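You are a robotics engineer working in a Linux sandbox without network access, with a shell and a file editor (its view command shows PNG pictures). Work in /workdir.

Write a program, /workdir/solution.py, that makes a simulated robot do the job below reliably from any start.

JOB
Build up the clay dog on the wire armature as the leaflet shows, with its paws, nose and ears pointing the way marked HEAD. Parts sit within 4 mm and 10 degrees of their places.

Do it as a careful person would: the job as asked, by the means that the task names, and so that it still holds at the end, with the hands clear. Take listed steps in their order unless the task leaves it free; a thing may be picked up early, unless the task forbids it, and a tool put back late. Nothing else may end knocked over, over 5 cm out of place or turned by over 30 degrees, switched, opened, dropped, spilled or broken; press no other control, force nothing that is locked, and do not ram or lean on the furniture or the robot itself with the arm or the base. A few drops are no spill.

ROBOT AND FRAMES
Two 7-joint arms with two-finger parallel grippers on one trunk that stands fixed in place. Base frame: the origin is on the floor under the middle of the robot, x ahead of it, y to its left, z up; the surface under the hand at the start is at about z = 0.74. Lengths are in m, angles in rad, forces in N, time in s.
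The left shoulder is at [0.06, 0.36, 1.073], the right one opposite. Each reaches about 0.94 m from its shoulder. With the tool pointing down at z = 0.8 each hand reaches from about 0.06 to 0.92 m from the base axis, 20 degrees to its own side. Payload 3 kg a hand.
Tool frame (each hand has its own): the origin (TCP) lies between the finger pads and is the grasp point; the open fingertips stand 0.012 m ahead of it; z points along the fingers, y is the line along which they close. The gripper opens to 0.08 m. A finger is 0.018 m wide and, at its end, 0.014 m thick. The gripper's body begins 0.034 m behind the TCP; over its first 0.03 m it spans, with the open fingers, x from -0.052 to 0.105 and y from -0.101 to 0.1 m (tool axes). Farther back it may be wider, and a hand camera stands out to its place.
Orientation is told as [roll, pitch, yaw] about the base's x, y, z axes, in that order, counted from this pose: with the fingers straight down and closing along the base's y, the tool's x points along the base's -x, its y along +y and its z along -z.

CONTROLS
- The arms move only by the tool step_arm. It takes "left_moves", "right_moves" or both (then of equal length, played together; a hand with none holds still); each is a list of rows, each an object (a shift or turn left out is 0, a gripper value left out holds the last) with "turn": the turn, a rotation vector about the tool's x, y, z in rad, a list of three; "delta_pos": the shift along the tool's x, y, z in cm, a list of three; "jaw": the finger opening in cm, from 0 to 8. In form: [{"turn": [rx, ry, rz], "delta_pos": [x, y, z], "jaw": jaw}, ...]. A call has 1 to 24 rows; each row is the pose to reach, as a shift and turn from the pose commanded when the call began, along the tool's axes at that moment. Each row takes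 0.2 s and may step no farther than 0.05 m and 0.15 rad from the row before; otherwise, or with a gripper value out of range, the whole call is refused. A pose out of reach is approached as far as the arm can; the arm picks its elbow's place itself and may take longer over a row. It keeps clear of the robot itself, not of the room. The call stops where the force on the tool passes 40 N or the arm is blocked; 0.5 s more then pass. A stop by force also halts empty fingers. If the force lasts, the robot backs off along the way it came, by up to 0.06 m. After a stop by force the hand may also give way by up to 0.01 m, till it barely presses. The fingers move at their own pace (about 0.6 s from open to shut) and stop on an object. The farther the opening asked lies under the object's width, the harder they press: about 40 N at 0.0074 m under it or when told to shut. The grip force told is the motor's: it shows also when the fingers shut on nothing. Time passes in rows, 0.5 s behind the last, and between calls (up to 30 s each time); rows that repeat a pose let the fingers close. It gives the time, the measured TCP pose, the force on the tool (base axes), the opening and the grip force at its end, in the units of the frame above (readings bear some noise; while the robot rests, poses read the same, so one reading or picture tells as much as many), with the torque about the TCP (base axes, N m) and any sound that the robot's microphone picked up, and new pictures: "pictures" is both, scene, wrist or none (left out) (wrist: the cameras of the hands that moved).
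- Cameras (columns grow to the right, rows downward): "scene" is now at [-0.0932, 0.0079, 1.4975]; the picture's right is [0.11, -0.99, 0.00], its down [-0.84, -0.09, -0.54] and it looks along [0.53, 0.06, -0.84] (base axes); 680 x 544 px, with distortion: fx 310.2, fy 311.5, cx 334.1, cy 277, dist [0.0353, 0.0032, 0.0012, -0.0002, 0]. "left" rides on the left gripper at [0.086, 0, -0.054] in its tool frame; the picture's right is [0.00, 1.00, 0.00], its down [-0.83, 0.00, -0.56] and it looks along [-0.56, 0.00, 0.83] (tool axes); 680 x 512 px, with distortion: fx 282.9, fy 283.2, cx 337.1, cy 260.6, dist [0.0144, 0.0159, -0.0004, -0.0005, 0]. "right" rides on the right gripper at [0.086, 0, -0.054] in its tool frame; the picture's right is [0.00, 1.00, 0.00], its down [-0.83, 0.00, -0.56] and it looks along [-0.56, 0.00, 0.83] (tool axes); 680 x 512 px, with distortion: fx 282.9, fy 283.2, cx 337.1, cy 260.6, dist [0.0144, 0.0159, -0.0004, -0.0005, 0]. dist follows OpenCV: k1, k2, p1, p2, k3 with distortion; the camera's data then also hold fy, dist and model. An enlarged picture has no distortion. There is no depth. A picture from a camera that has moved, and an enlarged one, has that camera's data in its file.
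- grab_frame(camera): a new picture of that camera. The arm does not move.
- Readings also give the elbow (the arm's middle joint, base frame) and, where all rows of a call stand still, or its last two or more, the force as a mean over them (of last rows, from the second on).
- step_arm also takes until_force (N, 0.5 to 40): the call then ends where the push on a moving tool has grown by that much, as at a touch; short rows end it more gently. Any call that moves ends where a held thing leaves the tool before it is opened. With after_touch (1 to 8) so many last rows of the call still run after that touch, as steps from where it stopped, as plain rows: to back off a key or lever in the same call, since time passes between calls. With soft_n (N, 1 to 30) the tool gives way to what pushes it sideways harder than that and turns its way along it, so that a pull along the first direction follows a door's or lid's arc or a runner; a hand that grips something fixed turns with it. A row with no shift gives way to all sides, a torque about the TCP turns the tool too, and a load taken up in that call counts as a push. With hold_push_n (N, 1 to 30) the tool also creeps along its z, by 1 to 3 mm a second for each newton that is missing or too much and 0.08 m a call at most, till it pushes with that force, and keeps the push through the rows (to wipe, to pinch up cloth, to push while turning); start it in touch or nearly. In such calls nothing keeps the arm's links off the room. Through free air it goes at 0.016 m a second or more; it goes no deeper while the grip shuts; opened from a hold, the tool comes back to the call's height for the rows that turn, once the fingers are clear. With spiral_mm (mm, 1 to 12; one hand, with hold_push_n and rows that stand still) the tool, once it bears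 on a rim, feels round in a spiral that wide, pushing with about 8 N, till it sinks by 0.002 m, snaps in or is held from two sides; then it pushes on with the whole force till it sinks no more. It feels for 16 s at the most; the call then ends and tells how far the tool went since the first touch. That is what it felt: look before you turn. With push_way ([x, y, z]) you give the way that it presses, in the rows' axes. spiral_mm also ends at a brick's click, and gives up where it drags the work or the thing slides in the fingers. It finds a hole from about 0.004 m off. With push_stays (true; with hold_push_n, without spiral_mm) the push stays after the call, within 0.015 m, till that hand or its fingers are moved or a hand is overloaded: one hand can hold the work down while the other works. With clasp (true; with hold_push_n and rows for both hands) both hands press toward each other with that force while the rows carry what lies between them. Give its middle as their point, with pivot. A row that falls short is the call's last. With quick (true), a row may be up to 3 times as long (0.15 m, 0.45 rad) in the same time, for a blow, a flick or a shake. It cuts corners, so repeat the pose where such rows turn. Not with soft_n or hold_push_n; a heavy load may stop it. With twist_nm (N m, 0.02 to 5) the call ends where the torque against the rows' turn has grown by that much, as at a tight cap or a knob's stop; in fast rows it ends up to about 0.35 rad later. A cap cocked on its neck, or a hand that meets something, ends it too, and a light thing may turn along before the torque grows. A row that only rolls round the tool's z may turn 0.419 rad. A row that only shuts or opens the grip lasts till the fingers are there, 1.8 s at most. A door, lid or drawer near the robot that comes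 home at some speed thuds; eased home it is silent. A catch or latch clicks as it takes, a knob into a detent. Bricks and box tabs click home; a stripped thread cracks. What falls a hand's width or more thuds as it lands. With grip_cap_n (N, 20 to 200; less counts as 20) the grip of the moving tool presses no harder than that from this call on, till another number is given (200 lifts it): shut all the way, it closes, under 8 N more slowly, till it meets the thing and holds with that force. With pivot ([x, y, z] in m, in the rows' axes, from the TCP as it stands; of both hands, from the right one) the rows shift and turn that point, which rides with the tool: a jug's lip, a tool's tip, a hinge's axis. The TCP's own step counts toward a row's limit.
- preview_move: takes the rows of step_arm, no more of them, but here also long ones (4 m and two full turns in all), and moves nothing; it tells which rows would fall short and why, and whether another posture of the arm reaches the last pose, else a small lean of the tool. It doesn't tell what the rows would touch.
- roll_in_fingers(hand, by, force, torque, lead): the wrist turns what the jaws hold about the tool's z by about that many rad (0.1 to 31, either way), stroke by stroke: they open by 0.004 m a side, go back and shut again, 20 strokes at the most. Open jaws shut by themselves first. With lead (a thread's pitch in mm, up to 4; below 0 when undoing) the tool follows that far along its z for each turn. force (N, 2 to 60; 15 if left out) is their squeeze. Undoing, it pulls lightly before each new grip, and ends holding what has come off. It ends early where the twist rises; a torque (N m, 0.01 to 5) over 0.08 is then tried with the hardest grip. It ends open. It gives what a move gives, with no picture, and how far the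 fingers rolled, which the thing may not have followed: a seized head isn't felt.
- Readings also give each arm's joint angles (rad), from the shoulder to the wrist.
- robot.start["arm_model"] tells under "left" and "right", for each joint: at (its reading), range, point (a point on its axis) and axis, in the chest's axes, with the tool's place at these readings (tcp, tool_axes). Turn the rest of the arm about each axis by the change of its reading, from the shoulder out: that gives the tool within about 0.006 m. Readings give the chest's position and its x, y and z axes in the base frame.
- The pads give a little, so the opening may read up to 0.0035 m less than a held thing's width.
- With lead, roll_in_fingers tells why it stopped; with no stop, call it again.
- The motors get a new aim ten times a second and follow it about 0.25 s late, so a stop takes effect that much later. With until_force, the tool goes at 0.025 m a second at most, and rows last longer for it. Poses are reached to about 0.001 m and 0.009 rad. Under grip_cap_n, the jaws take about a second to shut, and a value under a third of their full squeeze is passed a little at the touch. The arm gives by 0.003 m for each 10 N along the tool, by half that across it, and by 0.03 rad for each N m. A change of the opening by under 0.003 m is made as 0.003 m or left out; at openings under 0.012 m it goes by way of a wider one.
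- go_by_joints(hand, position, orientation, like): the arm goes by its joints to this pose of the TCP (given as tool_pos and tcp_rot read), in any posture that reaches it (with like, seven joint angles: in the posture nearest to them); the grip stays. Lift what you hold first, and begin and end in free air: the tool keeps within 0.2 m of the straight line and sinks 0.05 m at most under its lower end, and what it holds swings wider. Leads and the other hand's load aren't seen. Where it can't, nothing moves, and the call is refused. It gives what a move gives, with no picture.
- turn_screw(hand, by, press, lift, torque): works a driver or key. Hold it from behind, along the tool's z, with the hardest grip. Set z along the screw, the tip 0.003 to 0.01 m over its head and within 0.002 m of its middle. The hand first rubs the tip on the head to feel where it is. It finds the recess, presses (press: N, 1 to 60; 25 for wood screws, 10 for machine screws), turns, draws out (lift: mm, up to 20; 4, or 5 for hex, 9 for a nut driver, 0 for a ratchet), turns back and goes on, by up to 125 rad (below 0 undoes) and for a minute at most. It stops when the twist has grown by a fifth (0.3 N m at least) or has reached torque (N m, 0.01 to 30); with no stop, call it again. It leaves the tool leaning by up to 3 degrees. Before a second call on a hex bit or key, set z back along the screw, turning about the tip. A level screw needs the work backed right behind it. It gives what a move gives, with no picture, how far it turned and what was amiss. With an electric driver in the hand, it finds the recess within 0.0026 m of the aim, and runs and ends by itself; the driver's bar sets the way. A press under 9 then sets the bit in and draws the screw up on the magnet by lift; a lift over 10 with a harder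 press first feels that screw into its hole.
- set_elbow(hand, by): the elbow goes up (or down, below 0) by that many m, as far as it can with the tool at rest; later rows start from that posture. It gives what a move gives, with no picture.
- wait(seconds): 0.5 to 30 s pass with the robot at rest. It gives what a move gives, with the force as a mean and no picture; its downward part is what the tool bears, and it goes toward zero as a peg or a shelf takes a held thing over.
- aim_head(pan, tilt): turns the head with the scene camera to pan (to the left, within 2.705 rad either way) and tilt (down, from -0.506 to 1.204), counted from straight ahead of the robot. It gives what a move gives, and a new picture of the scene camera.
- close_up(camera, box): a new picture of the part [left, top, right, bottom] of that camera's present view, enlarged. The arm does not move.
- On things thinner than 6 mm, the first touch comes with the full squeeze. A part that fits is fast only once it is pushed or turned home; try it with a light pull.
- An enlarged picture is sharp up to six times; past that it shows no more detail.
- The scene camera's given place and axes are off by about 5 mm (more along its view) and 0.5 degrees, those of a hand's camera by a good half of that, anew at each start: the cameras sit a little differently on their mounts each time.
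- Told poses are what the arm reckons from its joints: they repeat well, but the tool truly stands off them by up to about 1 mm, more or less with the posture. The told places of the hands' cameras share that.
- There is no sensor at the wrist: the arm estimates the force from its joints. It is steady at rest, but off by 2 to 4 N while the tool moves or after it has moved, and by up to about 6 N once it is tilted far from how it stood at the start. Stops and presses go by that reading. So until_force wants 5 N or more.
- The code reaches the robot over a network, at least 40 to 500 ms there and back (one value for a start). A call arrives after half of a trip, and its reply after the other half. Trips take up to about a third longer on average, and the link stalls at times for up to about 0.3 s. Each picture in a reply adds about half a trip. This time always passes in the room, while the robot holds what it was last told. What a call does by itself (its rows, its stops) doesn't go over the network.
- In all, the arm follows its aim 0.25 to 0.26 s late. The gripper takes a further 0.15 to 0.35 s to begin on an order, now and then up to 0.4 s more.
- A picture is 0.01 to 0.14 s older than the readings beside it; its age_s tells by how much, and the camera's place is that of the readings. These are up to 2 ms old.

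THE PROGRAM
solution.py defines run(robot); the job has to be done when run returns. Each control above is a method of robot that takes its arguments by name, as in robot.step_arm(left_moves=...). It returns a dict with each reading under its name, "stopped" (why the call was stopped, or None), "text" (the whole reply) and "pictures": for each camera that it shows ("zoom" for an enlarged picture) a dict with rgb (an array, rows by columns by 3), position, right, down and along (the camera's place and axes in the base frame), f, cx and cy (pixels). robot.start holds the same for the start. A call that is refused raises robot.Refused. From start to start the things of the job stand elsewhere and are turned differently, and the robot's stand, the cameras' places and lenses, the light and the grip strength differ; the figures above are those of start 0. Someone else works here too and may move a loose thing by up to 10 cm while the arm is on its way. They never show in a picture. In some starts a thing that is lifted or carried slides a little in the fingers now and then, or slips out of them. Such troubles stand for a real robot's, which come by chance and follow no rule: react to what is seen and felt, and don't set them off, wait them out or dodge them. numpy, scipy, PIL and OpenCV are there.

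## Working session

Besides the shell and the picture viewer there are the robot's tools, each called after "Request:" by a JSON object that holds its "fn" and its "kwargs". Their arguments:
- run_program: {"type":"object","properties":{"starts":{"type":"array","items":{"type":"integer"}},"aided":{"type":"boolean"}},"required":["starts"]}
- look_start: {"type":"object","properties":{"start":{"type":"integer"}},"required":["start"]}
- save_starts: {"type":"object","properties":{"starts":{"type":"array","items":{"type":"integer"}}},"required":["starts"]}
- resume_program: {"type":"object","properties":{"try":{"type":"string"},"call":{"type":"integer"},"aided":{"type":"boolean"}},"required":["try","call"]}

Start 0 reads:
time_s: 0.0
left_tool_pos: [0.5171, 0.2954, 1.0069]
left_tcp_rot: [0.0, 0.0, 0.0]
left_wrist_force: [0.0, 0.0, 0.0]
left_wrist_torque: [0.0, 0.0, 0.0]
left_grip_width: 0.0799
left_grip_force: 0.0
left_joint angles: [0.056, -0.173, 0.084, 2.443, 0.019, 0.869, 0.126]
left_elbow: [0.086, 0.3521, 1.398]
right_tool_pos: [0.6338, -0.2027, 1.0894]
right_tcp_rot: [0.0, 0.0, 0.0]
right_wrist_force: [0.0, 0.0, 0.0]
right_wrist_torque: [0.0, 0.0, 0.0]
right_grip_width: 0.0799
right_grip_force: 0.1
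right_joint angles: [0.183, 0.129, 0.089, 1.859, -0.012, 1.155, 0.276]
right_elbow: [0.1791, -0.3311, 1.376]
chest position: [-0.0001, -0.0, 1.0731]
chest axes: [[1.0, 0.0, 0.0], [0.0, 1.0, 0.0], [0.0, 0.0, 1.0]]
head pan, tilt: [0.11, 1.004]
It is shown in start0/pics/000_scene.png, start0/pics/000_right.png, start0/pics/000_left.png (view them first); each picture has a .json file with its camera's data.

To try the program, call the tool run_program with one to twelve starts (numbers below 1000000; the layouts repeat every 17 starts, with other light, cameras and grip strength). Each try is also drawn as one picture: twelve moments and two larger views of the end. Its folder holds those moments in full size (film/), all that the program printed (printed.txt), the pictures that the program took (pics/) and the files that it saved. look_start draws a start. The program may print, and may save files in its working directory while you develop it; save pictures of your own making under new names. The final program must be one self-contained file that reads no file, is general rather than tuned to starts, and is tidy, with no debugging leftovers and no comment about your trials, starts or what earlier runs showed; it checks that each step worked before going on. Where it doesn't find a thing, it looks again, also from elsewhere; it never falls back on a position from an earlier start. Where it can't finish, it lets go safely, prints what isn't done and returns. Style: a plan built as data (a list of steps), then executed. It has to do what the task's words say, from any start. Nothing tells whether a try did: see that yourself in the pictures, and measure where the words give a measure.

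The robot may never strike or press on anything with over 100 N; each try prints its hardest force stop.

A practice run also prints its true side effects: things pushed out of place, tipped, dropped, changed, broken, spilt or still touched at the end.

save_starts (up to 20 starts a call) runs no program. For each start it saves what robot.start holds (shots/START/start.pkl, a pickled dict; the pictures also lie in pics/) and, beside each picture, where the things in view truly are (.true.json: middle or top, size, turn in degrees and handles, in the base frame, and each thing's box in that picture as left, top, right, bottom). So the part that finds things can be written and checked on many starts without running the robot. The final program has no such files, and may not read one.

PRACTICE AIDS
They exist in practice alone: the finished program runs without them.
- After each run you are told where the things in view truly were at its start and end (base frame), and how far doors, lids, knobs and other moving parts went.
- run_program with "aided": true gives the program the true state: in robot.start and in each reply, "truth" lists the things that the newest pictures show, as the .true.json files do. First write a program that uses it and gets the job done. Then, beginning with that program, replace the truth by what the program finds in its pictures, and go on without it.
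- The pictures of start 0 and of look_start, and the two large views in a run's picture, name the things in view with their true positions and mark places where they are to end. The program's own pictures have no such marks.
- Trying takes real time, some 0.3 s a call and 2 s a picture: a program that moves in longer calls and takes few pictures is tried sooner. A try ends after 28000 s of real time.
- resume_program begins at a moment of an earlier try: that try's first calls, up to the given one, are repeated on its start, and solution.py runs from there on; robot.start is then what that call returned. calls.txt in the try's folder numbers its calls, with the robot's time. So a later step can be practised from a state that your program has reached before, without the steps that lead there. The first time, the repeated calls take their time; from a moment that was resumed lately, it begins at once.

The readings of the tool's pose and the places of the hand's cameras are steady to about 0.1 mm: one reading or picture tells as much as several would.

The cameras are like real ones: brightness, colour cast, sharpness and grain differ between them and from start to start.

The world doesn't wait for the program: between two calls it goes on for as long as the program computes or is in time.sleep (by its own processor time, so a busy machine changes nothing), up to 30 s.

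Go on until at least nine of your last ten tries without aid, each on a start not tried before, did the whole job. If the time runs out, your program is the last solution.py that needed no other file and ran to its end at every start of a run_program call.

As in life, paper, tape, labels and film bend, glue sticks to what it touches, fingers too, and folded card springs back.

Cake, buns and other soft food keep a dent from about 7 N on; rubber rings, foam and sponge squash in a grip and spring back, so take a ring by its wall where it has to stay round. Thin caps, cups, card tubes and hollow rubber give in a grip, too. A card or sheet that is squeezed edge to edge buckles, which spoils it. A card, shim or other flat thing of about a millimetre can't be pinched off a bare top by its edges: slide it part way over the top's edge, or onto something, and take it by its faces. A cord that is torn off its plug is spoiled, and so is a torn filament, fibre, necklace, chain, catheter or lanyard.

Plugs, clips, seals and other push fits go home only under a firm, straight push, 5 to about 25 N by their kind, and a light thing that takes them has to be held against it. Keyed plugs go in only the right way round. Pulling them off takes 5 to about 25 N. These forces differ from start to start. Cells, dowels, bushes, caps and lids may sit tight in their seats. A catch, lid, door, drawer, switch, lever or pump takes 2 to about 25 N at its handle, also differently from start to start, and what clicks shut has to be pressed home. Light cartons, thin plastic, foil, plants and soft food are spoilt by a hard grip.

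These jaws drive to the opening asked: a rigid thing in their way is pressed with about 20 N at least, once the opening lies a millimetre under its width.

```bash
cd /workdir; ls -laR . | head -50; cat start0/pics/*.json; nproc; free -g; python3 -V; pip list 2>/dev/null
```

```text
.:
total 16
drwxr-xr-x  4 agent agent 4096 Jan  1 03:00 .
drwxr-xr-x 22 root  root  4096 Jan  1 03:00 ..
drwxr-xr-x  2 agent agent 4096 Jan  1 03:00 pics
drwxr-xr-x  3 agent agent 4096 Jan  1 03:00 start0

./pics:
total 8
drwxr-xr-x 2 agent agent 4096 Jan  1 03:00 .
drwxr-xr-x 4 agent agent 4096 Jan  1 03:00 ..

./start0:
total 12
drwxr-xr-x 3 agent agent 4096 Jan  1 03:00 .
drwxr-xr-x 4 agent agent 4096 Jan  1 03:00 ..
drwxr-xr-x 2 agent agent 4096 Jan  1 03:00 pics

./start0/pics:
total 1380
drwxr-xr-x 2 agent agent   4096 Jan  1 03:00 .
drwxr-xr-x 3 agent agent   4096 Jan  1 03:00 ..
-rw-r--r-- 1 agent agent    270 Jan  1  1970 000_left.json
-rw-r--r-- 1 agent agent 365152 Jan  1  1970 000_left.png
-rw-r--r-- 1 agent agent    277 Jan  1  1970 000_right.json
-rw-r--r-- 1 agent agent 439007 Jan  1  1970 000_right.png
-rw-r--r-- 1 agent agent    276 Jan  1  1970 000_scene.json
-rw-r--r-- 1 agent agent 580555 Jan  1  1970 000_scene.png
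{"position": [0.43, 0.2949, 1.0609], "right": [0.0006, 1.0, -0.0009], "down": [0.8271, -0.0, 0.5622], "along": [0.5622, -0.001, -0.8271], "f": 282.9, "cx": 337.1, "cy": 260.6, "fy": 283.2, "dist": [0.0144, 0.0159, -0.0004, -0.0005, 0], "model": "radial", "age_s": 0.081}{"position": [0.5479, -0.2027, 1.1438], "right": [-0.0001, 1.0, -0.0008], "down": [0.8271, 0.0006, 0.5622], "along": [0.5622, -0.0006, -0.8271], "f": 282.9, "cx": 337.1, "cy": 260.6, "fy": 283.2, "dist": [0.0144, 0.0159, -0.0004, -0.0005, 0], "model": "radial", "age_s": 0.088}{"position": [-0.0932, 0.0079, 1.4975], "right": [0.1106, -0.9939, 0.0], "down": [-0.8384, -0.0933, -0.537], "along": [0.5337, 0.0594, -0.8436], "f": 310.2, "cx": 334.1, "cy": 277.0, "fy": 311.5, "dist": [0.0353, 0.0032, 0.0012, -0.0002, 0], "model": "radial", "age_s": 0.084}2
               total        used        free      shared  buff/cache   available
Mem:               3           0           3           0           0           3
Swap:              0           0           0
Python 3.13.15
```

View /workdir/start0/pics/000_scene.png

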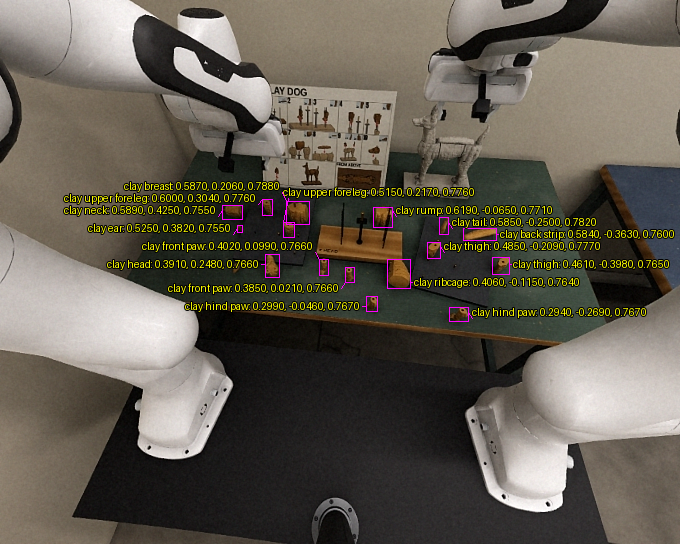

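View /workdir/start0/pics/000_right.png

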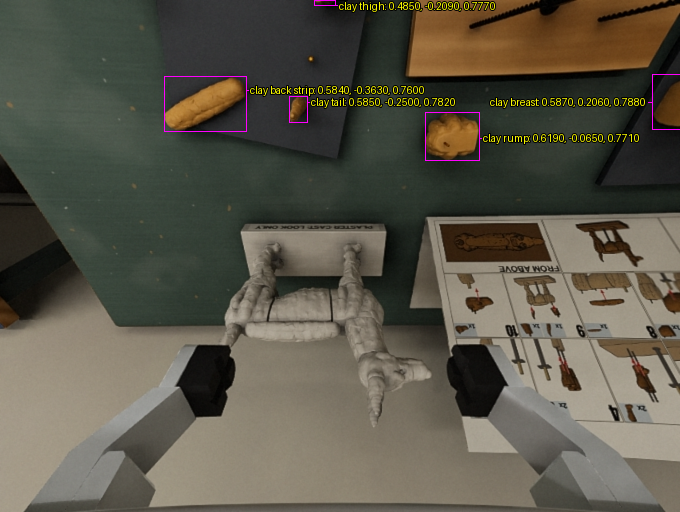

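View /workdir/start0/pics/000_left.png

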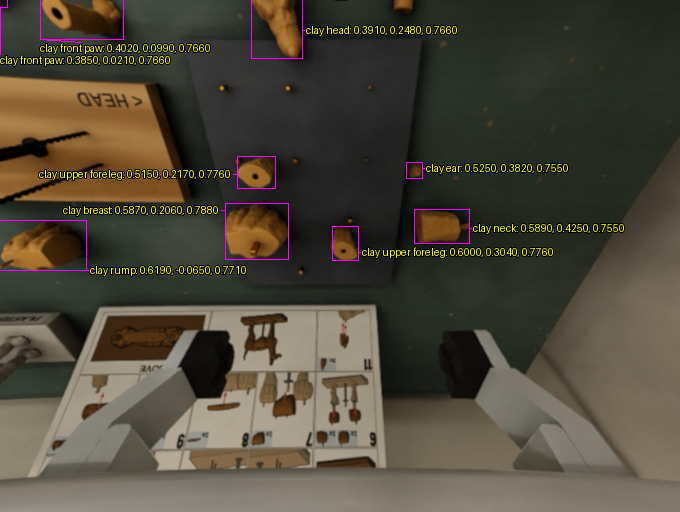

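Request:
{"fn": "save_starts", "kwargs": {"starts": [0,1,2,3,4,5,6,7,8,9,10,11,12,13,14,15,16]}}

```text
shots/0: start.pkl, pics/000_scene.true.json, pics/000_right.true.json, pics/000_left.true.json
shots/1: start.pkl, pics/000_scene.true.json, pics/000_right.true.json, pics/000_left.true.json
shots/2: start.pkl, pics/000_scene.true.json, pics/000_right.true.json, pics/000_left.true.json
shots/3: start.pkl, pics/000_scene.true.json, pics/000_right.true.json, pics/000_left.true.json
shots/4: start.pkl, pics/000_scene.true.json, pics/000_right.true.json, pics/000_left.true.json
shots/5: start.pkl, pics/000_scene.true.json, pics/000_right.true.json, pics/000_left.true.json
shots/6: start.pkl, pics/000_scene.true.json, pics/000_right.true.json, pics/000_left.true.json
shots/7: start.pkl, pics/000_scene.true.json, pics/000_right.true.json, pics/000_left.true.json
shots/8: start.pkl, pics/000_scene.true.json, pics/000_right.true.json, pics/000_left.true.json
shots/9: start.pkl, pics/000_scene.true.json, pics/000_right.true.json, pics/000_left.true.json
shots/10: start.pkl, pics/000_scene.true.json, pics/000_right.true.json, pics/000_left.true.json
shots/11: start.pkl, pics/000_scene.true.json, pics/000_right.true.json, pics/000_left.true.json
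shots/12: start.pkl, pics/000_scene.true.json, pics/000_right.true.json, pics/000_left.true.json
shots/13: start.pkl, pics/000_scene.true.json, pics/000_right.true.json, pics/000_left.true.json
shots/14: start.pkl, pics/000_scene.true.json, pics/000_right.true.json, pics/000_left.true.json
shots/15: start.pkl, pics/000_scene.true.json, pics/000_right.true.json, pics/000_left.true.json
shots/16: start.pkl, pics/000_scene.true.json, pics/000_right.true.json, pics/000_left.true.json
```

```bash
cd /workdir; mkdir -p v; python3 -c "
import cv2,numpy as np
ims=[cv2.imread(f'shots/{i}/pics/000_scene.png')[60:380,120:600] for i in range(17)]
for k in range(2):
    s=ims[k*9:k*9+9]
    while len(s)<9: s.append(s[0]*0)
    cv2.imwrite(f'v/sc{k}.png',np.vstack([np.hstack(s[i*3:i*3+3]) for i in range(3)]))
import json
for i in range(17):
    seen={}
    for c in ['scene','left','right']:
        for t in json.load(open(f'shots/{i}/pics/000_{c}.true.json'))['things']:
            seen[(t['name'],tuple(t.get('centre',[])))]=t
    print('---',i,len(seen))
    for t in seen.values(): print('  ',{k:v for k,v in t.items() if k!='box'}.values())
" | sed 's/dict_values//' | head -150
```

```text
--- 0 16
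   (['clay front paw', [0.402, 0.099, 0.766], [0.028, 0.019, 0.052], -36.0, 0, [0.74, 0.792]])
   (['clay front paw', [0.385, 0.021, 0.766], [0.028, 0.019, 0.052], 137.0, 0, [0.74, 0.792]])
   (['clay hind paw', [0.294, -0.269, 0.767], [0.035, 0.019, 0.054], -128.0, 0, [0.74, 0.794]])
   (['clay hind paw', [0.299, -0.046, 0.767], [0.035, 0.019, 0.054], -149.0, 0, [0.74, 0.794]])
   (['clay upper foreleg', [0.6, 0.304, 0.776], [0.031, 0.023, 0.048], 58.0, 0, [0.752, 0.8]])
   (['clay upper foreleg', [0.515, 0.217, 0.776], [0.031, 0.023, 0.048], -105.0, 0, [0.752, 0.8]])
   (['clay thigh', [0.461, -0.398, 0.765], [0.042, 0.025, 0.05], 131.0, 0, [0.74, 0.79]])
   (['clay thigh', [0.485, -0.209, 0.777], [0.042, 0.025, 0.05], -52.0, 0, [0.752, 0.802]])
   (['clay breast', [0.587, 0.206, 0.788], [0.065, 0.053, 0.072], -90.0, 0, [0.752, 0.824]])
   (['clay rump', [0.619, -0.065, 0.771], [0.057, 0.052, 0.062], -86.0, 0, [0.74, 0.802]])
   (['clay ribcage', [0.406, -0.115, 0.764], [0.07, 0.049, 0.066], -5.0, 66, [0.722, 0.807]])
   (['clay back strip', [0.584, -0.363, 0.76], [0.108, 0.027, 0.015], 112.0, 0, [0.752, 0.767]])
   (['clay neck', [0.589, 0.425, 0.755], [0.046, 0.034, 0.06], -170.0, 94, [0.733, 0.777]])
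   (['clay tail', [0.585, -0.25, 0.782], [0.022, 0.017, 0.06], -23.0, 0, [0.752, 0.812]])
   (['clay head', [0.391, 0.248, 0.766], [0.07, 0.037, 0.038], -159.0, 15, [0.738, 0.794]])
   (['clay ear', [0.525, 0.382, 0.755], [0.015, 0.015, 0.03], -165.0, 0, [0.74, 0.77]])
--- 1 16
   (['clay front paw', [0.303, 0.361, 0.766], [0.028, 0.019, 0.052], -6.0, 0, [0.74, 0.792]])
   (['clay front paw', [0.368, 0.061, 0.766], [0.028, 0.019, 0.052], 87.0, 0, [0.74, 0.792]])
   (['clay hind paw', [0.606, -0.345, 0.779], [0.035, 0.019, 0.054], 128.0, 0, [0.752, 0.806]])
   (['clay hind paw', [0.557, -0.411, 0.767], [0.035, 0.019, 0.054], 89.0, 0, [0.74, 0.794]])
   (['clay upper foreleg', [0.615, -0.006, 0.764], [0.031, 0.023, 0.048], 75.0, 0, [0.74, 0.788]])
   (['clay upper foreleg', [0.501, 0.414, 0.75], [0.031, 0.023, 0.048], 33.0, 86, [0.731, 0.769]])
   (['clay thigh', [0.659, -0.248, 0.765], [0.042, 0.025, 0.05], 81.0, 0, [0.74, 0.79]])
   (['clay thigh', [0.422, -0.426, 0.765], [0.042, 0.025, 0.05], -86.0, 0, [0.74, 0.79]])
   (['clay breast', [0.617, 0.119, 0.776], [0.065, 0.053, 0.072], -123.0, 0, [0.74, 0.812]])
   (['clay rump', [0.564, -0.197, 0.783], [0.057, 0.052, 0.062], -118.0, 0, [0.752, 0.814]])
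   (['clay ribcage', [0.357, -0.066, 0.773], [0.07, 0.049, 0.066], -116.0, 0, [0.74, 0.806]])
   (['clay back strip', [0.649, -0.099, 0.748], [0.108, 0.027, 0.015], -114.0, 0, [0.74, 0.755]])
   (['clay neck', [0.665, 0.267, 0.77], [0.046, 0.034, 0.06], -171.0, 0, [0.74, 0.8]])
   (['clay tail', [0.28, -0.21, 0.77], [0.022, 0.017, 0.06], -152.0, 0, [0.74, 0.8]])
   (['clay head', [0.413, 0.407, 0.759], [0.07, 0.037, 0.038], -1.0, 0, [0.74, 0.778]])
   (['clay ear', [0.3, 0.197, 0.755], [0.015, 0.015, 0.03], 73.0, 0, [0.74, 0.77]])
--- 2 16
   (['clay front paw', [0.345, 0.13, 0.766], [0.028, 0.019, 0.052], -110.0, 0, [0.74, 0.792]])
   (['clay front paw', [0.65, 0.327, 0.766], [0.028, 0.019, 0.052], -99.0, 0, [0.74, 0.792]])
   (['clay hind paw', [0.473, -0.371, 0.767], [0.035, 0.019, 0.054], -26.0, 0, [0.74, 0.794]])
   (['clay hind paw', [0.283, 0.067, 0.767], [0.035, 0.019, 0.054], 137.0, 0, [0.74, 0.794]])
   (['clay upper foreleg', [0.316, 0.008, 0.764], [0.031, 0.023, 0.048], -29.0, 0, [0.74, 0.788]])
   (['clay upper foreleg', [0.293, 0.369, 0.75], [0.031, 0.023, 0.048], -102.0, 86, [0.73, 0.77]])
   (['clay thigh', [0.319, -0.079, 0.765], [0.042, 0.025, 0.05], 2.0, 0, [0.74, 0.79]])
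   (['clay thigh', [0.653, -0.158, 0.765], [0.042, 0.025, 0.05], -137.0, 0, [0.74, 0.79]])
   (['clay breast', [0.621, 0.112, 0.776], [0.065, 0.053, 0.072], -10.0, 0, [0.74, 0.812]])
   (['clay rump', [0.602, 0.035, 0.771], [0.057, 0.052, 0.062], 84.0, 0, [0.74, 0.802]])
   (['clay ribcage', [0.49, -0.241, 0.785], [0.07, 0.049, 0.066], -43.0, 0, [0.752, 0.818]])
   (['clay back strip', [0.299, -0.217, 0.748], [0.108, 0.027, 0.015], 122.0, 0, [0.74, 0.755]])
   (['clay neck', [0.476, 0.343, 0.782], [0.046, 0.034, 0.06], 91.0, 0, [0.752, 0.812]])
   (['clay tail', [0.36, -0.376, 0.77], [0.022, 0.017, 0.06], -45.0, 0, [0.74, 0.8]])
   (['clay head', [0.396, 0.529, 0.759], [0.07, 0.037, 0.038], -132.0, 0, [0.74, 0.778]])
   (['clay ear', [0.478, 0.236, 0.755], [0.015, 0.015, 0.03], -53.0, 0, [0.74, 0.77]])
--- 3 16
   (['clay front paw', [0.385, -0.085, 0.766], [0.028, 0.019, 0.052], 57.0, 0, [0.74, 0.792]])
   (['clay front paw', [0.37, -0.003, 0.766], [0.028, 0.019, 0.052], 167.0, 0, [0.74, 0.792]])
   (['clay hind paw', [0.364, -0.313, 0.767], [0.035, 0.019, 0.054], -112.0, 0, [0.74, 0.794]])
   (['clay hind paw', [0.438, -0.175, 0.767], [0.035, 0.019, 0.054], 158.0, 0, [0.74, 0.794]])
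   (['clay upper foreleg', [0.436, -0.122, 0.764], [0.031, 0.023, 0.048], -162.0, 0, [0.74, 0.788]])
   (['clay upper foreleg', [0.393, 0.344, 0.764], [0.031, 0.023, 0.048], -149.0, 0, [0.74, 0.788]])
   (['clay thigh', [0.722, -0.096, 0.765], [0.042, 0.025, 0.05], -9.0, 0, [0.74, 0.79]])
   (['clay thigh', [0.444, -0.41, 0.777], [0.042, 0.025, 0.05], 68.0, 0, [0.752, 0.802]])
   (['clay breast', [0.455, 0.39, 0.777], [0.065, 0.053, 0.072], -43.0, 18, [0.731, 0.823]])
   (['clay rump', [0.441, -0.494, 0.777], [0.057, 0.052, 0.062], -163.0, 18, [0.737, 0.816]])
   (['clay ribcage', [0.428, -0.297, 0.785], [0.07, 0.049, 0.066], -93.0, 0, [0.752, 0.818]])
   (['clay back strip', [0.716, -0.253, 0.748], [0.108, 0.027, 0.015], -19.0, 0, [0.74, 0.755]])
   (['clay neck', [0.506, 0.168, 0.782], [0.046, 0.034, 0.06], -169.0, 0, [0.752, 0.812]])
   (['clay tail', [0.637, -0.427, 0.782], [0.022, 0.017, 0.06], 156.0, 0, [0.752, 0.812]])
   (['clay head', [0.659, 0.238, 0.771], [0.07, 0.037, 0.038], 57.0, 0, [0.752, 0.79]])
   (['clay ear', [0.561, 0.21, 0.767], [0.015, 0.015, 0.03], 84.0, 0, [0.752, 0.782]])
--- 4 16
   (['clay front paw', [0.363, 0.006, 0.766], [0.028, 0.019, 0.052], -87.0, 0, [0.74, 0.792]])
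   (['clay front paw', [0.314, 0.028, 0.766], [0.028, 0.019, 0.052], 81.0, 0, [0.74, 0.792]])
   (['clay hind paw', [0.671, -0.043, 0.767], [0.035, 0.019, 0.054], -92.0, 0, [0.74, 0.794]])
   (['clay hind paw', [0.632, -0.088, 0.767], [0.035, 0.019, 0.054], -71.0, 0, [0.74, 0.794]])
   (['clay upper foreleg', [0.618, -0.014, 0.764], [0.031, 0.023, 0.048], -13.0, 0, [0.74, 0.788]])
   (['clay upper foreleg', [0.506, 0.423, 0.764], [0.031, 0.023, 0.048], -117.0, 0, [0.74, 0.788]])
   (['clay thigh', [0.488, -0.3, 0.777], [0.042, 0.025, 0.05], 56.0, 0, [0.752, 0.802]])
   (['clay thigh', [0.367, -0.075, 0.765], [0.042, 0.025, 0.05], 161.0, 0, [0.74, 0.79]])
   (['clay breast', [0.351, 0.091, 0.776], [0.065, 0.053, 0.072], -169.0, 0, [0.74, 0.812]])
   (['clay rump', [0.632, -0.271, 0.783], [0.057, 0.052, 0.062], 7.0, 0, [0.752, 0.814]])
   (['clay ribcage', [0.35, -0.297, 0.773], [0.07, 0.049, 0.066], 114.0, 0, [0.74, 0.806]])
   (['clay back strip', [0.656, -0.345, 0.76], [0.108, 0.027, 0.015], 161.0, 0, [0.752, 0.767]])
   (['clay neck', [0.642, 0.223, 0.77], [0.046, 0.034, 0.06], -151.0, 0, [0.74, 0.8]])
   (['clay tail', [0.548, -0.278, 0.782], [0.022, 0.017, 0.06], -9.0, 0, [0.752, 0.812]])
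   (['clay head', [0.624, 0.336, 0.768], [0.07, 0.037, 0.038], 41.0, 22, [0.736, 0.801]])
   (['clay ear', [0.424, 0.373, 0.767], [0.015, 0.015, 0.03], -157.0, 0, [0.752, 0.782]])
--- 5 16
   (['clay front paw', [0.696, 0.171, 0.766], [0.028, 0.019, 0.052], 130.0, 0, [0.74, 0.792]])
   (['clay front paw', [0.351, 0.305, 0.766], [0.028, 0.019, 0.052], 171.0, 0, [0.74, 0.792]])
   (['clay hind paw', [0.368, -0.078, 0.767], [0.035, 0.019, 0.054], -47.0, 0, [0.74, 0.794]])
   (['clay hind paw', [0.36, -0.266, 0.749], [0.035, 0.019, 0.054], 97.0, 90, [0.737, 0.76]])
   (['clay upper foreleg', [0.635, 0.422, 0.776], [0.031, 0.023, 0.048], -158.0, 0, [0.752, 0.8]])
   (['clay upper foreleg', [0.565, 0.51, 0.764], [0.031, 0.023, 0.048], -51.0, 0, [0.74, 0.788]])
   (['clay thigh', [0.76, -0.149, 0.765], [0.042, 0.025, 0.05], 80.0, 180, [0.74, 0.79]])
   (['clay thigh', [0.392, -0.208, 0.75], [0.042, 0.025, 0.05], 94.0, 82, [0.731, 0.77]])
   (['clay breast', [0.346, 0.135, 0.776], [0.065, 0.053, 0.072], -39.0, 0, [0.74, 0.812]])
   (['clay rump', [0.408, 0.039, 0.771], [0.057, 0.052, 0.062], 72.0, 0, [0.74, 0.802]])
   (['clay ribcage', [0.484, -0.306, 0.773], [0.07, 0.049, 0.066], 3.0, 0, [0.74, 0.806]])
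   (['clay back strip', [0.678, -0.303, 0.76], [0.108, 0.027, 0.015], 171.0, 0, [0.752, 0.767]])
   (['clay neck', [0.387, 0.398, 0.77], [0.046, 0.034, 0.06], -171.0, 0, [0.74, 0.8]])
   (['clay tail', [0.364, -0.127, 0.77], [0.022, 0.017, 0.06], 20.0, 0, [0.74, 0.8]])
   (['clay head', [0.416, 0.515, 0.759], [0.07, 0.037, 0.038], 43.0, 0, [0.74, 0.778]])
   (['clay ear', [0.614, 0.464, 0.767], [0.015, 0.015, 0.03], -129.0, 0, [0.752, 0.782]])
--- 6 16
   (['clay front paw', [0.228, -0.145, 0.766], [0.028, 0.019, 0.052], -37.0, 0, [0.74, 0.792]])
   (['clay front paw', [0.315, 0.356, 0.766], [0.028, 0.019, 0.052], -8.0, 0, [0.74, 0.792]])
   (['clay hind paw', [0.477, -0.347, 0.779], [0.035, 0.019, 0.054], 63.0, 0, [0.752, 0.806]])
   (['clay hind paw', [0.412, -0.385, 0.779], [0.035, 0.019, 0.054], -33.0, 0, [0.752, 0.806]])
   (['clay upper foreleg', [0.557, 0.138, 0.776], [0.031, 0.023, 0.048], -94.0, 0, [0.752, 0.8]])
   (['clay upper foreleg', [0.233, 0.063, 0.764], [0.031, 0.023, 0.048], 54.0, 0, [0.74, 0.788]])
   (['clay thigh', [0.36, -0.434, 0.765], [0.042, 0.025, 0.05], 75.0, 0, [0.74, 0.79]])
   (['clay thigh', [0.423, -0.466, 0.765], [0.042, 0.025, 0.05], -94.0, 0, [0.74, 0.79]])
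   (['clay breast', [0.458, 0.149, 0.788], [0.065, 0.053, 0.072], -92.0, 0, [0.752, 0.824]])
   (['clay rump', [0.601, -0.086, 0.771], [0.057, 0.052, 0.062], 38.0, 0, [0.74, 0.802]])
   (['clay ribcage', [0.622, -0.288, 0.773], [0.07, 0.049, 0.066], 147.0, 0, [0.74, 0.806]])
   (['clay back strip', [0.553, -0.401, 0.76], [0.108, 0.027, 0.015], 8.0, 0, [0.752, 0.767]])
   (['clay neck', [0.42, 0.285, 0.782], [0.046, 0.034, 0.06], -73.0, 0, [0.752, 0.812]])
   (['clay tail', [0.307, -0.365, 0.782], [0.022, 0.017, 0.06], 77.0, 0, [0.752, 0.812]])
   (['clay head', [0.328, -0.041, 0.759], [0.07, 0.037, 0.038], 79.0, 0, [0.74, 0.778]])
   (['clay ear', [0.493, 0.266, 0.767], [0.015, 0.015, 0.03], -9.0, 0, [0.752, 0.782]])
--- 7 16
   (['clay front paw', [0.547, 0.128, 0.766], [0.028, 0.019, 0.052], -177.0, 0, [0.74, 0.792]])
   (['clay front paw', [0.283, 0.243, 0.766], [0.028, 0.019, 0.052], 68.0, 0, [0.74, 0.792]])
   (['clay hind paw', [0.364, 0.058, 0.767], [0.035, 0.019, 0.054], 46.0, 0, [0.74, 0.794]])
   (['clay hind paw', [0.605, -0.225, 0.748], [0.035, 0.019, 0.054], 95.0, 90, [0.736, 0.76]])
   (['clay upper foreleg', [0.311, 0.514, 0.75], [0.031, 0.023, 0.048], 180.0, 83, [0.729, 0.77]])
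   (['clay upper foreleg', [0.505, 0.492, 0.764], [0.031, 0.023, 0.048], -141.0, 0, [0.74, 0.788]])
   (['clay thigh', [0.512, -0.29, 0.765], [0.042, 0.025, 0.05], -46.0, 0, [0.74, 0.79]])
   (['clay thigh', [0.475, -0.195, 0.777], [0.042, 0.025, 0.05], 70.0, 0, [0.752, 0.802]])
   (['clay breast', [0.385, 0.534, 0.776], [0.065, 0.053, 0.072], -7.0, 0, [0.74, 0.812]])
   (['clay rump', [0.304, -0.325, 0.771], [0.057, 0.052, 0.062], -37.0, 0, [0.74, 0.802]])
   (['clay ribcage', [0.279, -0.016, 0.773], [0.07, 0.049, 0.066], 20.0, 0, [0.74, 0.806]])
   (['clay back strip', [0.514, -0.094, 0.76], [0.108, 0.027, 0.015], 162.0, 0, [0.752, 0.767]])
   (['clay neck', [0.362, 0.433, 0.782], [0.046, 0.034, 0.06], 143.0, 0, [0.752, 0.812]])
   (['clay tail', [0.439, -0.29, 0.77], [0.022, 0.017, 0.06], -24.0, 0, [0.74, 0.8]])
   (['clay head', [0.59, 0.212, 0.759], [0.07, 0.037, 0.038], 47.0, 0, [0.74, 0.778]])
   (['clay ear', [0.29, 0.144, 0.755], [0.015, 0.015, 0.03], 39.0, 0, [0.74, 0.77]])
--- 8 16
   (['clay front paw', [0.34, 0.003, 0.766], [0.028, 0.019, 0.052], 171.0, 0, [0.74, 0.792]])
   (['clay front paw', [0.306, 0.392, 0.766], [0.028, 0.019, 0.052], 12.0, 0, [0.74, 0.792]])
   (['clay hind paw', [0.483, -0.386, 0.767], [0.035, 0.019, 0.054], 167.0, 0, [0.74, 0.794]])
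   (['clay hind paw', [0.405, -0.235, 0.779], [0.035, 0.019, 0.054], -109.0, 0, [0.752, 0.806]])
   (['clay upper foreleg', [0.637, 0.248, 0.764], [0.031, 0.023, 0.048], -14.0, 0, [0.74, 0.788]])
   (['clay upper foreleg', [0.639, 0.331, 0.764], [0.031, 0.023, 0.048], -131.0, 0, [0.74, 0.788]])
   (['clay thigh', [0.55, -0.349, 0.765], [0.042, 0.025, 0.05], 163.0, 0, [0.74, 0.79]])
   (['clay thigh', [0.592, -0.166, 0.777], [0.042, 0.025, 0.05], 100.0, 0, [0.752, 0.802]])
   (['clay breast', [0.36, 0.119, 0.776], [0.065, 0.053, 0.072], 15.0, 0, [0.74, 0.812]])
   (['clay rump', [0.677, -0.175, 0.771], [0.057, 0.052, 0.062], -12.0, 0, [0.74, 0.802]])
   (['clay ribcage', [0.375, -0.073, 0.773], [0.07, 0.049, 0.066], -159.0, 0, [0.74, 0.806]])
   (['clay back strip', [0.629, -0.081, 0.754], [0.108, 0.027, 0.015], 49.0, 9, [0.739, 0.769]])
   (['clay neck', [0.45, 0.226, 0.782], [0.046, 0.034, 0.06], -149.0, 0, [0.752, 0.812]])Exception ignored on flushing sys.stdout:
BrokenPipeError: [Errno 32] Broken pipe
```

View /workdir/v/sc0.png

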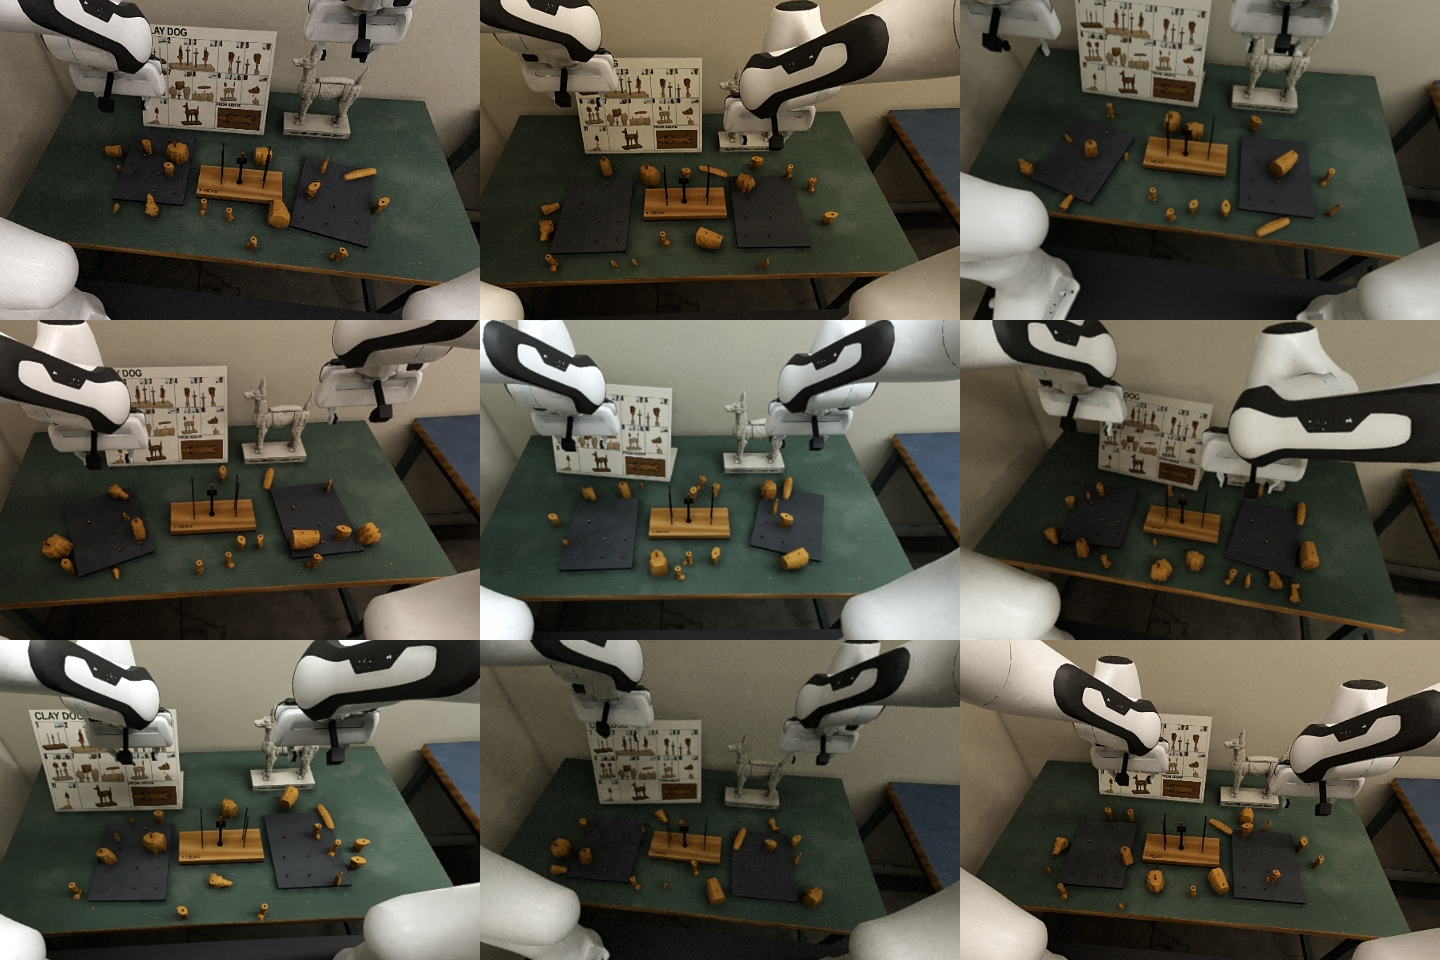

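View /workdir/v/sc1.png

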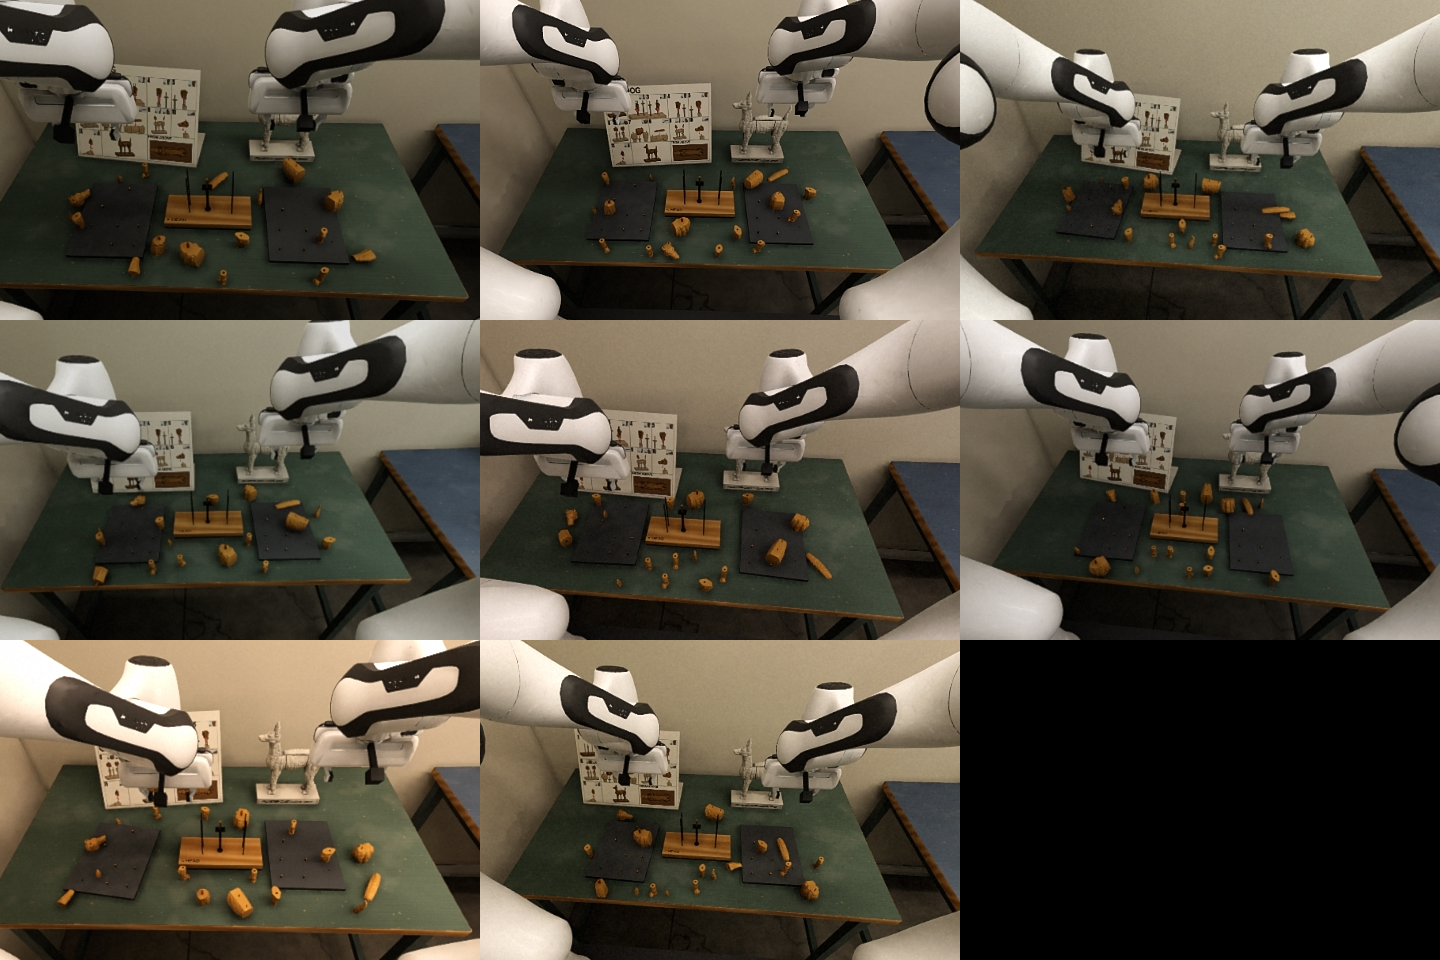

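```bash
cd /workdir; python3 -c "
import json
for i in range(17):
    seen={}
    for c in ['scene','left','right']:
        for t in json.load(open(f'shots/{i}/pics/000_{c}.true.json'))['things']:
            seen[(t['name'],tuple(t.get('centre',[])))]=t
    print('---',i,len(seen), [(t['name'][5:],t['tilt'],t['centre']) for t in seen.values() if t['tilt']>2], set(t['name'] for t in seen.values() if not t['name'].startswith('clay')))
"
cat > solution.py <<'EOF'
import numpy as np
from scipy.spatial.transform import Rotation as Rot
R0=np.diag([-1.,1,-1])
def run(robot):
    r=robot.go_by_joints(hand='left',position=[0.35,0.55,1.1],orientation=[0,0,0])
    print(r['text'])
    r=robot.go_by_joints(hand='right',position=[0.35,-0.55,1.1],orientation=[0,0,0])
    r=robot.grab_frame(camera='scene')
    print(r.keys())
    r=robot.close_up(camera='scene',box=[250,70,410,198])
    print(r['text'], {k:v for k,v in r['pictures']['zoom'].items() if k!='rgb'}, r['pictures']['zoom']['rgb'].shape)
    r=robot.close_up(camera='scene',box=[385,90,510,198])
    r=robot.close_up(camera='scene',box=[305,190,415,278])
    r=robot.go_by_joints(hand='left',position=[0.58,0.13,1.0],orientation=[0,-0.5,0])
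    r=robot.grab_frame(camera='left')
    r=robot.close_up(camera='left',box=[170,50,510,306])
EOF
```

```text
--- 0 16 [('ribcage', 66, [0.406, -0.115, 0.764]), ('neck', 94, [0.589, 0.425, 0.755]), ('head', 15, [0.391, 0.248, 0.766])] set()
--- 1 16 [('upper foreleg', 86, [0.501, 0.414, 0.75])] set()
--- 2 16 [('upper foreleg', 86, [0.293, 0.369, 0.75])] set()
--- 3 16 [('breast', 18, [0.455, 0.39, 0.777]), ('rump', 18, [0.441, -0.494, 0.777])] set()
--- 4 16 [('head', 22, [0.624, 0.336, 0.768])] set()
--- 5 16 [('hind paw', 90, [0.36, -0.266, 0.749]), ('thigh', 180, [0.76, -0.149, 0.765]), ('thigh', 82, [0.392, -0.208, 0.75])] set()
--- 6 16 [] set()
--- 7 16 [('hind paw', 90, [0.605, -0.225, 0.748]), ('upper foreleg', 83, [0.311, 0.514, 0.75])] set()
--- 8 16 [('back strip', 9, [0.629, -0.081, 0.754]), ('head', 95, [0.482, 0.473, 0.754])] set()
--- 9 16 [('upper foreleg', 83, [0.363, 0.236, 0.75]), ('thigh', 86, [0.412, -0.369, 0.751]), ('head', 15, [0.591, 0.446, 0.767])] set()
--- 10 16 [] set()
--- 11 16 [('thigh', 86, [0.638, -0.357, 0.751]), ('neck', 19, [0.675, 0.47, 0.776])] set()
--- 12 16 [('neck', 94, [0.381, 0.35, 0.755]), ('head', 23, [0.724, 0.278, 0.769])] set()
--- 13 16 [('neck', 94, [0.451, 0.511, 0.755])] set()
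--- 14 16 [('rump', 25, [0.682, -0.112, 0.777]), ('back strip', 8, [0.702, -0.198, 0.755])] set()
--- 15 16 [('upper foreleg', 85, [0.386, 0.429, 0.75])] set()
--- 16 16 [('thigh', 79, [0.473, -0.088, 0.751])] set()
```

Request:
{"fn": "run_program", "kwargs": {"starts": [0], "aided": true}}

```text
start 0: the program ran to its end; ended at 9 s after 9 calls; force stops 0; side effects: none; picture: runs/002_start0/film.png
truly, at the start (base frame, m): clay front paw middle [0.402, 0.099, 0.766], turned -36.0 degrees; clay front paw middle [0.385, 0.021, 0.766], turned 137.0 degrees; clay hind paw middle [0.294, -0.269, 0.767], turned -128.0 degrees; clay hind paw middle [0.299, -0.046, 0.767], turned -149.0 degrees; clay upper foreleg middle [0.6, 0.304, 0.776], turned 58.0 degrees; clay upper foreleg middle [0.515, 0.217, 0.776], turned -105.0 degrees; clay thigh middle [0.461, -0.398, 0.765], turned 131.0 degrees; clay thigh middle [0.485, -0.209, 0.777], turned -52.0 degrees; clay breast middle [0.587, 0.206, 0.788], turned -90.0 degrees; clay rump middle [0.619, -0.065, 0.771], turned -86.0 degrees; clay ribcage middle [0.406, -0.115, 0.764], turned -5.0 degrees; clay back strip middle [0.584, -0.363, 0.76], turned 112.0 degrees; clay neck middle [0.589, 0.425, 0.755], turned -170.0 degrees; clay tail middle [0.585, -0.25, 0.782], turned -23.0 degrees; clay head middle [0.391, 0.248, 0.766], turned -159.0 degrees; clay ear middle [0.525, 0.382, 0.755], turned -165.0 degrees
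truly, at the end (base frame, m): clay front paw middle [0.402, 0.099, 0.766], turned -36.0 degrees; clay front paw middle [0.385, 0.021, 0.766], turned 137.0 degrees; clay hind paw middle [0.294, -0.269, 0.767], turned -128.0 degrees; clay hind paw middle [0.299, -0.046, 0.767], turned -149.0 degrees; clay upper foreleg middle [0.6, 0.304, 0.776], turned 58.0 degrees; clay upper foreleg middle [0.515, 0.217, 0.776], turned -105.0 degrees; clay thigh middle [0.461, -0.398, 0.765], turned 131.0 degrees; clay thigh middle [0.485, -0.209, 0.777], turned -52.0 degrees; clay breast middle [0.587, 0.206, 0.788], turned -90.0 degrees; clay rump middle [0.619, -0.065, 0.771], turned -86.0 degrees; clay ribcage middle [0.406, -0.115, 0.764], turned -5.0 degrees; clay back strip middle [0.584, -0.363, 0.76], turned 112.0 degrees; clay neck middle [0.589, 0.425, 0.755], turned -170.0 degrees; clay tail middle [0.585, -0.25, 0.782], turned -23.0 degrees; clay head middle [0.391, 0.248, 0.766], turned -159.0 degrees; clay ear middle [0.525, 0.382, 0.755], turned -165.0 degrees
time_s: 1.8
left_tool_pos: [0.3493, 0.55, 1.1003]
left_tcp_rot: [-0.004, -0.002, 0.0]
left_wrist_force: [-0.7, -0.7, -2.0]
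left_wrist_torque: [0.08, -0.09, -0.03]
left_grip_width: 0.0799
left_grip_force: 0.1
left_joint angles: [-0.243, -0.691, -0.295, 2.608, -0.195, 1.21, -0.401]
left_elbow: [-0.0829, 0.3489, 1.367]
right_tool_pos: [0.6337, -0.2018, 1.0895]
right_tcp_rot: [0.0, 0.0, 0.002]
right_wrist_force: [-0.1, -0.6, 0.2]
right_wrist_torque: [0.03, 0.01, -0.04]
right_grip_width: 0.0799
right_grip_force: 0.1
right_joint angles: [0.183, 0.129, 0.089, 1.859, -0.012, 1.155, 0.276]
right_elbow: [0.179, -0.33, 1.3759]
chest position: [-0.0002, -0.0, 1.0731]
chest axes: [[1.0, 0.0002, 0.0], [-0.0002, 1.0, 0.0], [0.0, 0.0, 1.0]]
head pan, tilt: [0.11, 1.004]
dict_keys(['stopped', 'text', 'taken', 'truth', 'pictures'])
4.27 times; it has an f, cx and cy of its own {'position': array([-0.0932,  0.0079,  1.4975]), 'right': array([ 0.1106, -0.9939,  0.    ]), 'down': array([-0.8384, -0.0933, -0.537 ]), 'along': array([ 0.5337,  0.0594, -0.8436]), 'f': 1323.8, 'cx': 357.2, 'cy': 873.8, 'age_s': 0.095} (545, 680, 3)
```

```bash
cd /workdir; ls -R runs/002_start0; cat runs/002_start0/calls.txt
```

```text
runs/002_start0:
calls.txt
film
film.png
pics
printed.txt
solution.py

runs/002_start0/film:
00_0s.png
01_0s.png
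02_0s.png
03_5s.png
04_5s.png
05_5s.png
06_5s.png
07_5s.png
08_5s.png
09_9s.png
10_9s.png
11_9s.png

runs/002_start0/pics:
000_left.json
000_left.png
000_right.json
000_right.png
000_scene.json
000_scene.png
003_scene.json
003_scene.png
004_zoom.json
004_zoom.png
005_zoom.json
005_zoom.png
006_zoom.json
006_zoom.png
008_left.json
008_left.png
009_zoom.json
009_zoom.png
1 1.8 s go_by_joints
2 4.8 s go_by_joints
3 5.0 s grab_frame
4 5.3 s close_up
5 5.6 s close_up
6 5.9 s close_up
7 8.7 s go_by_joints
8 8.9 s grab_frame
9 9.2 s close_up
```

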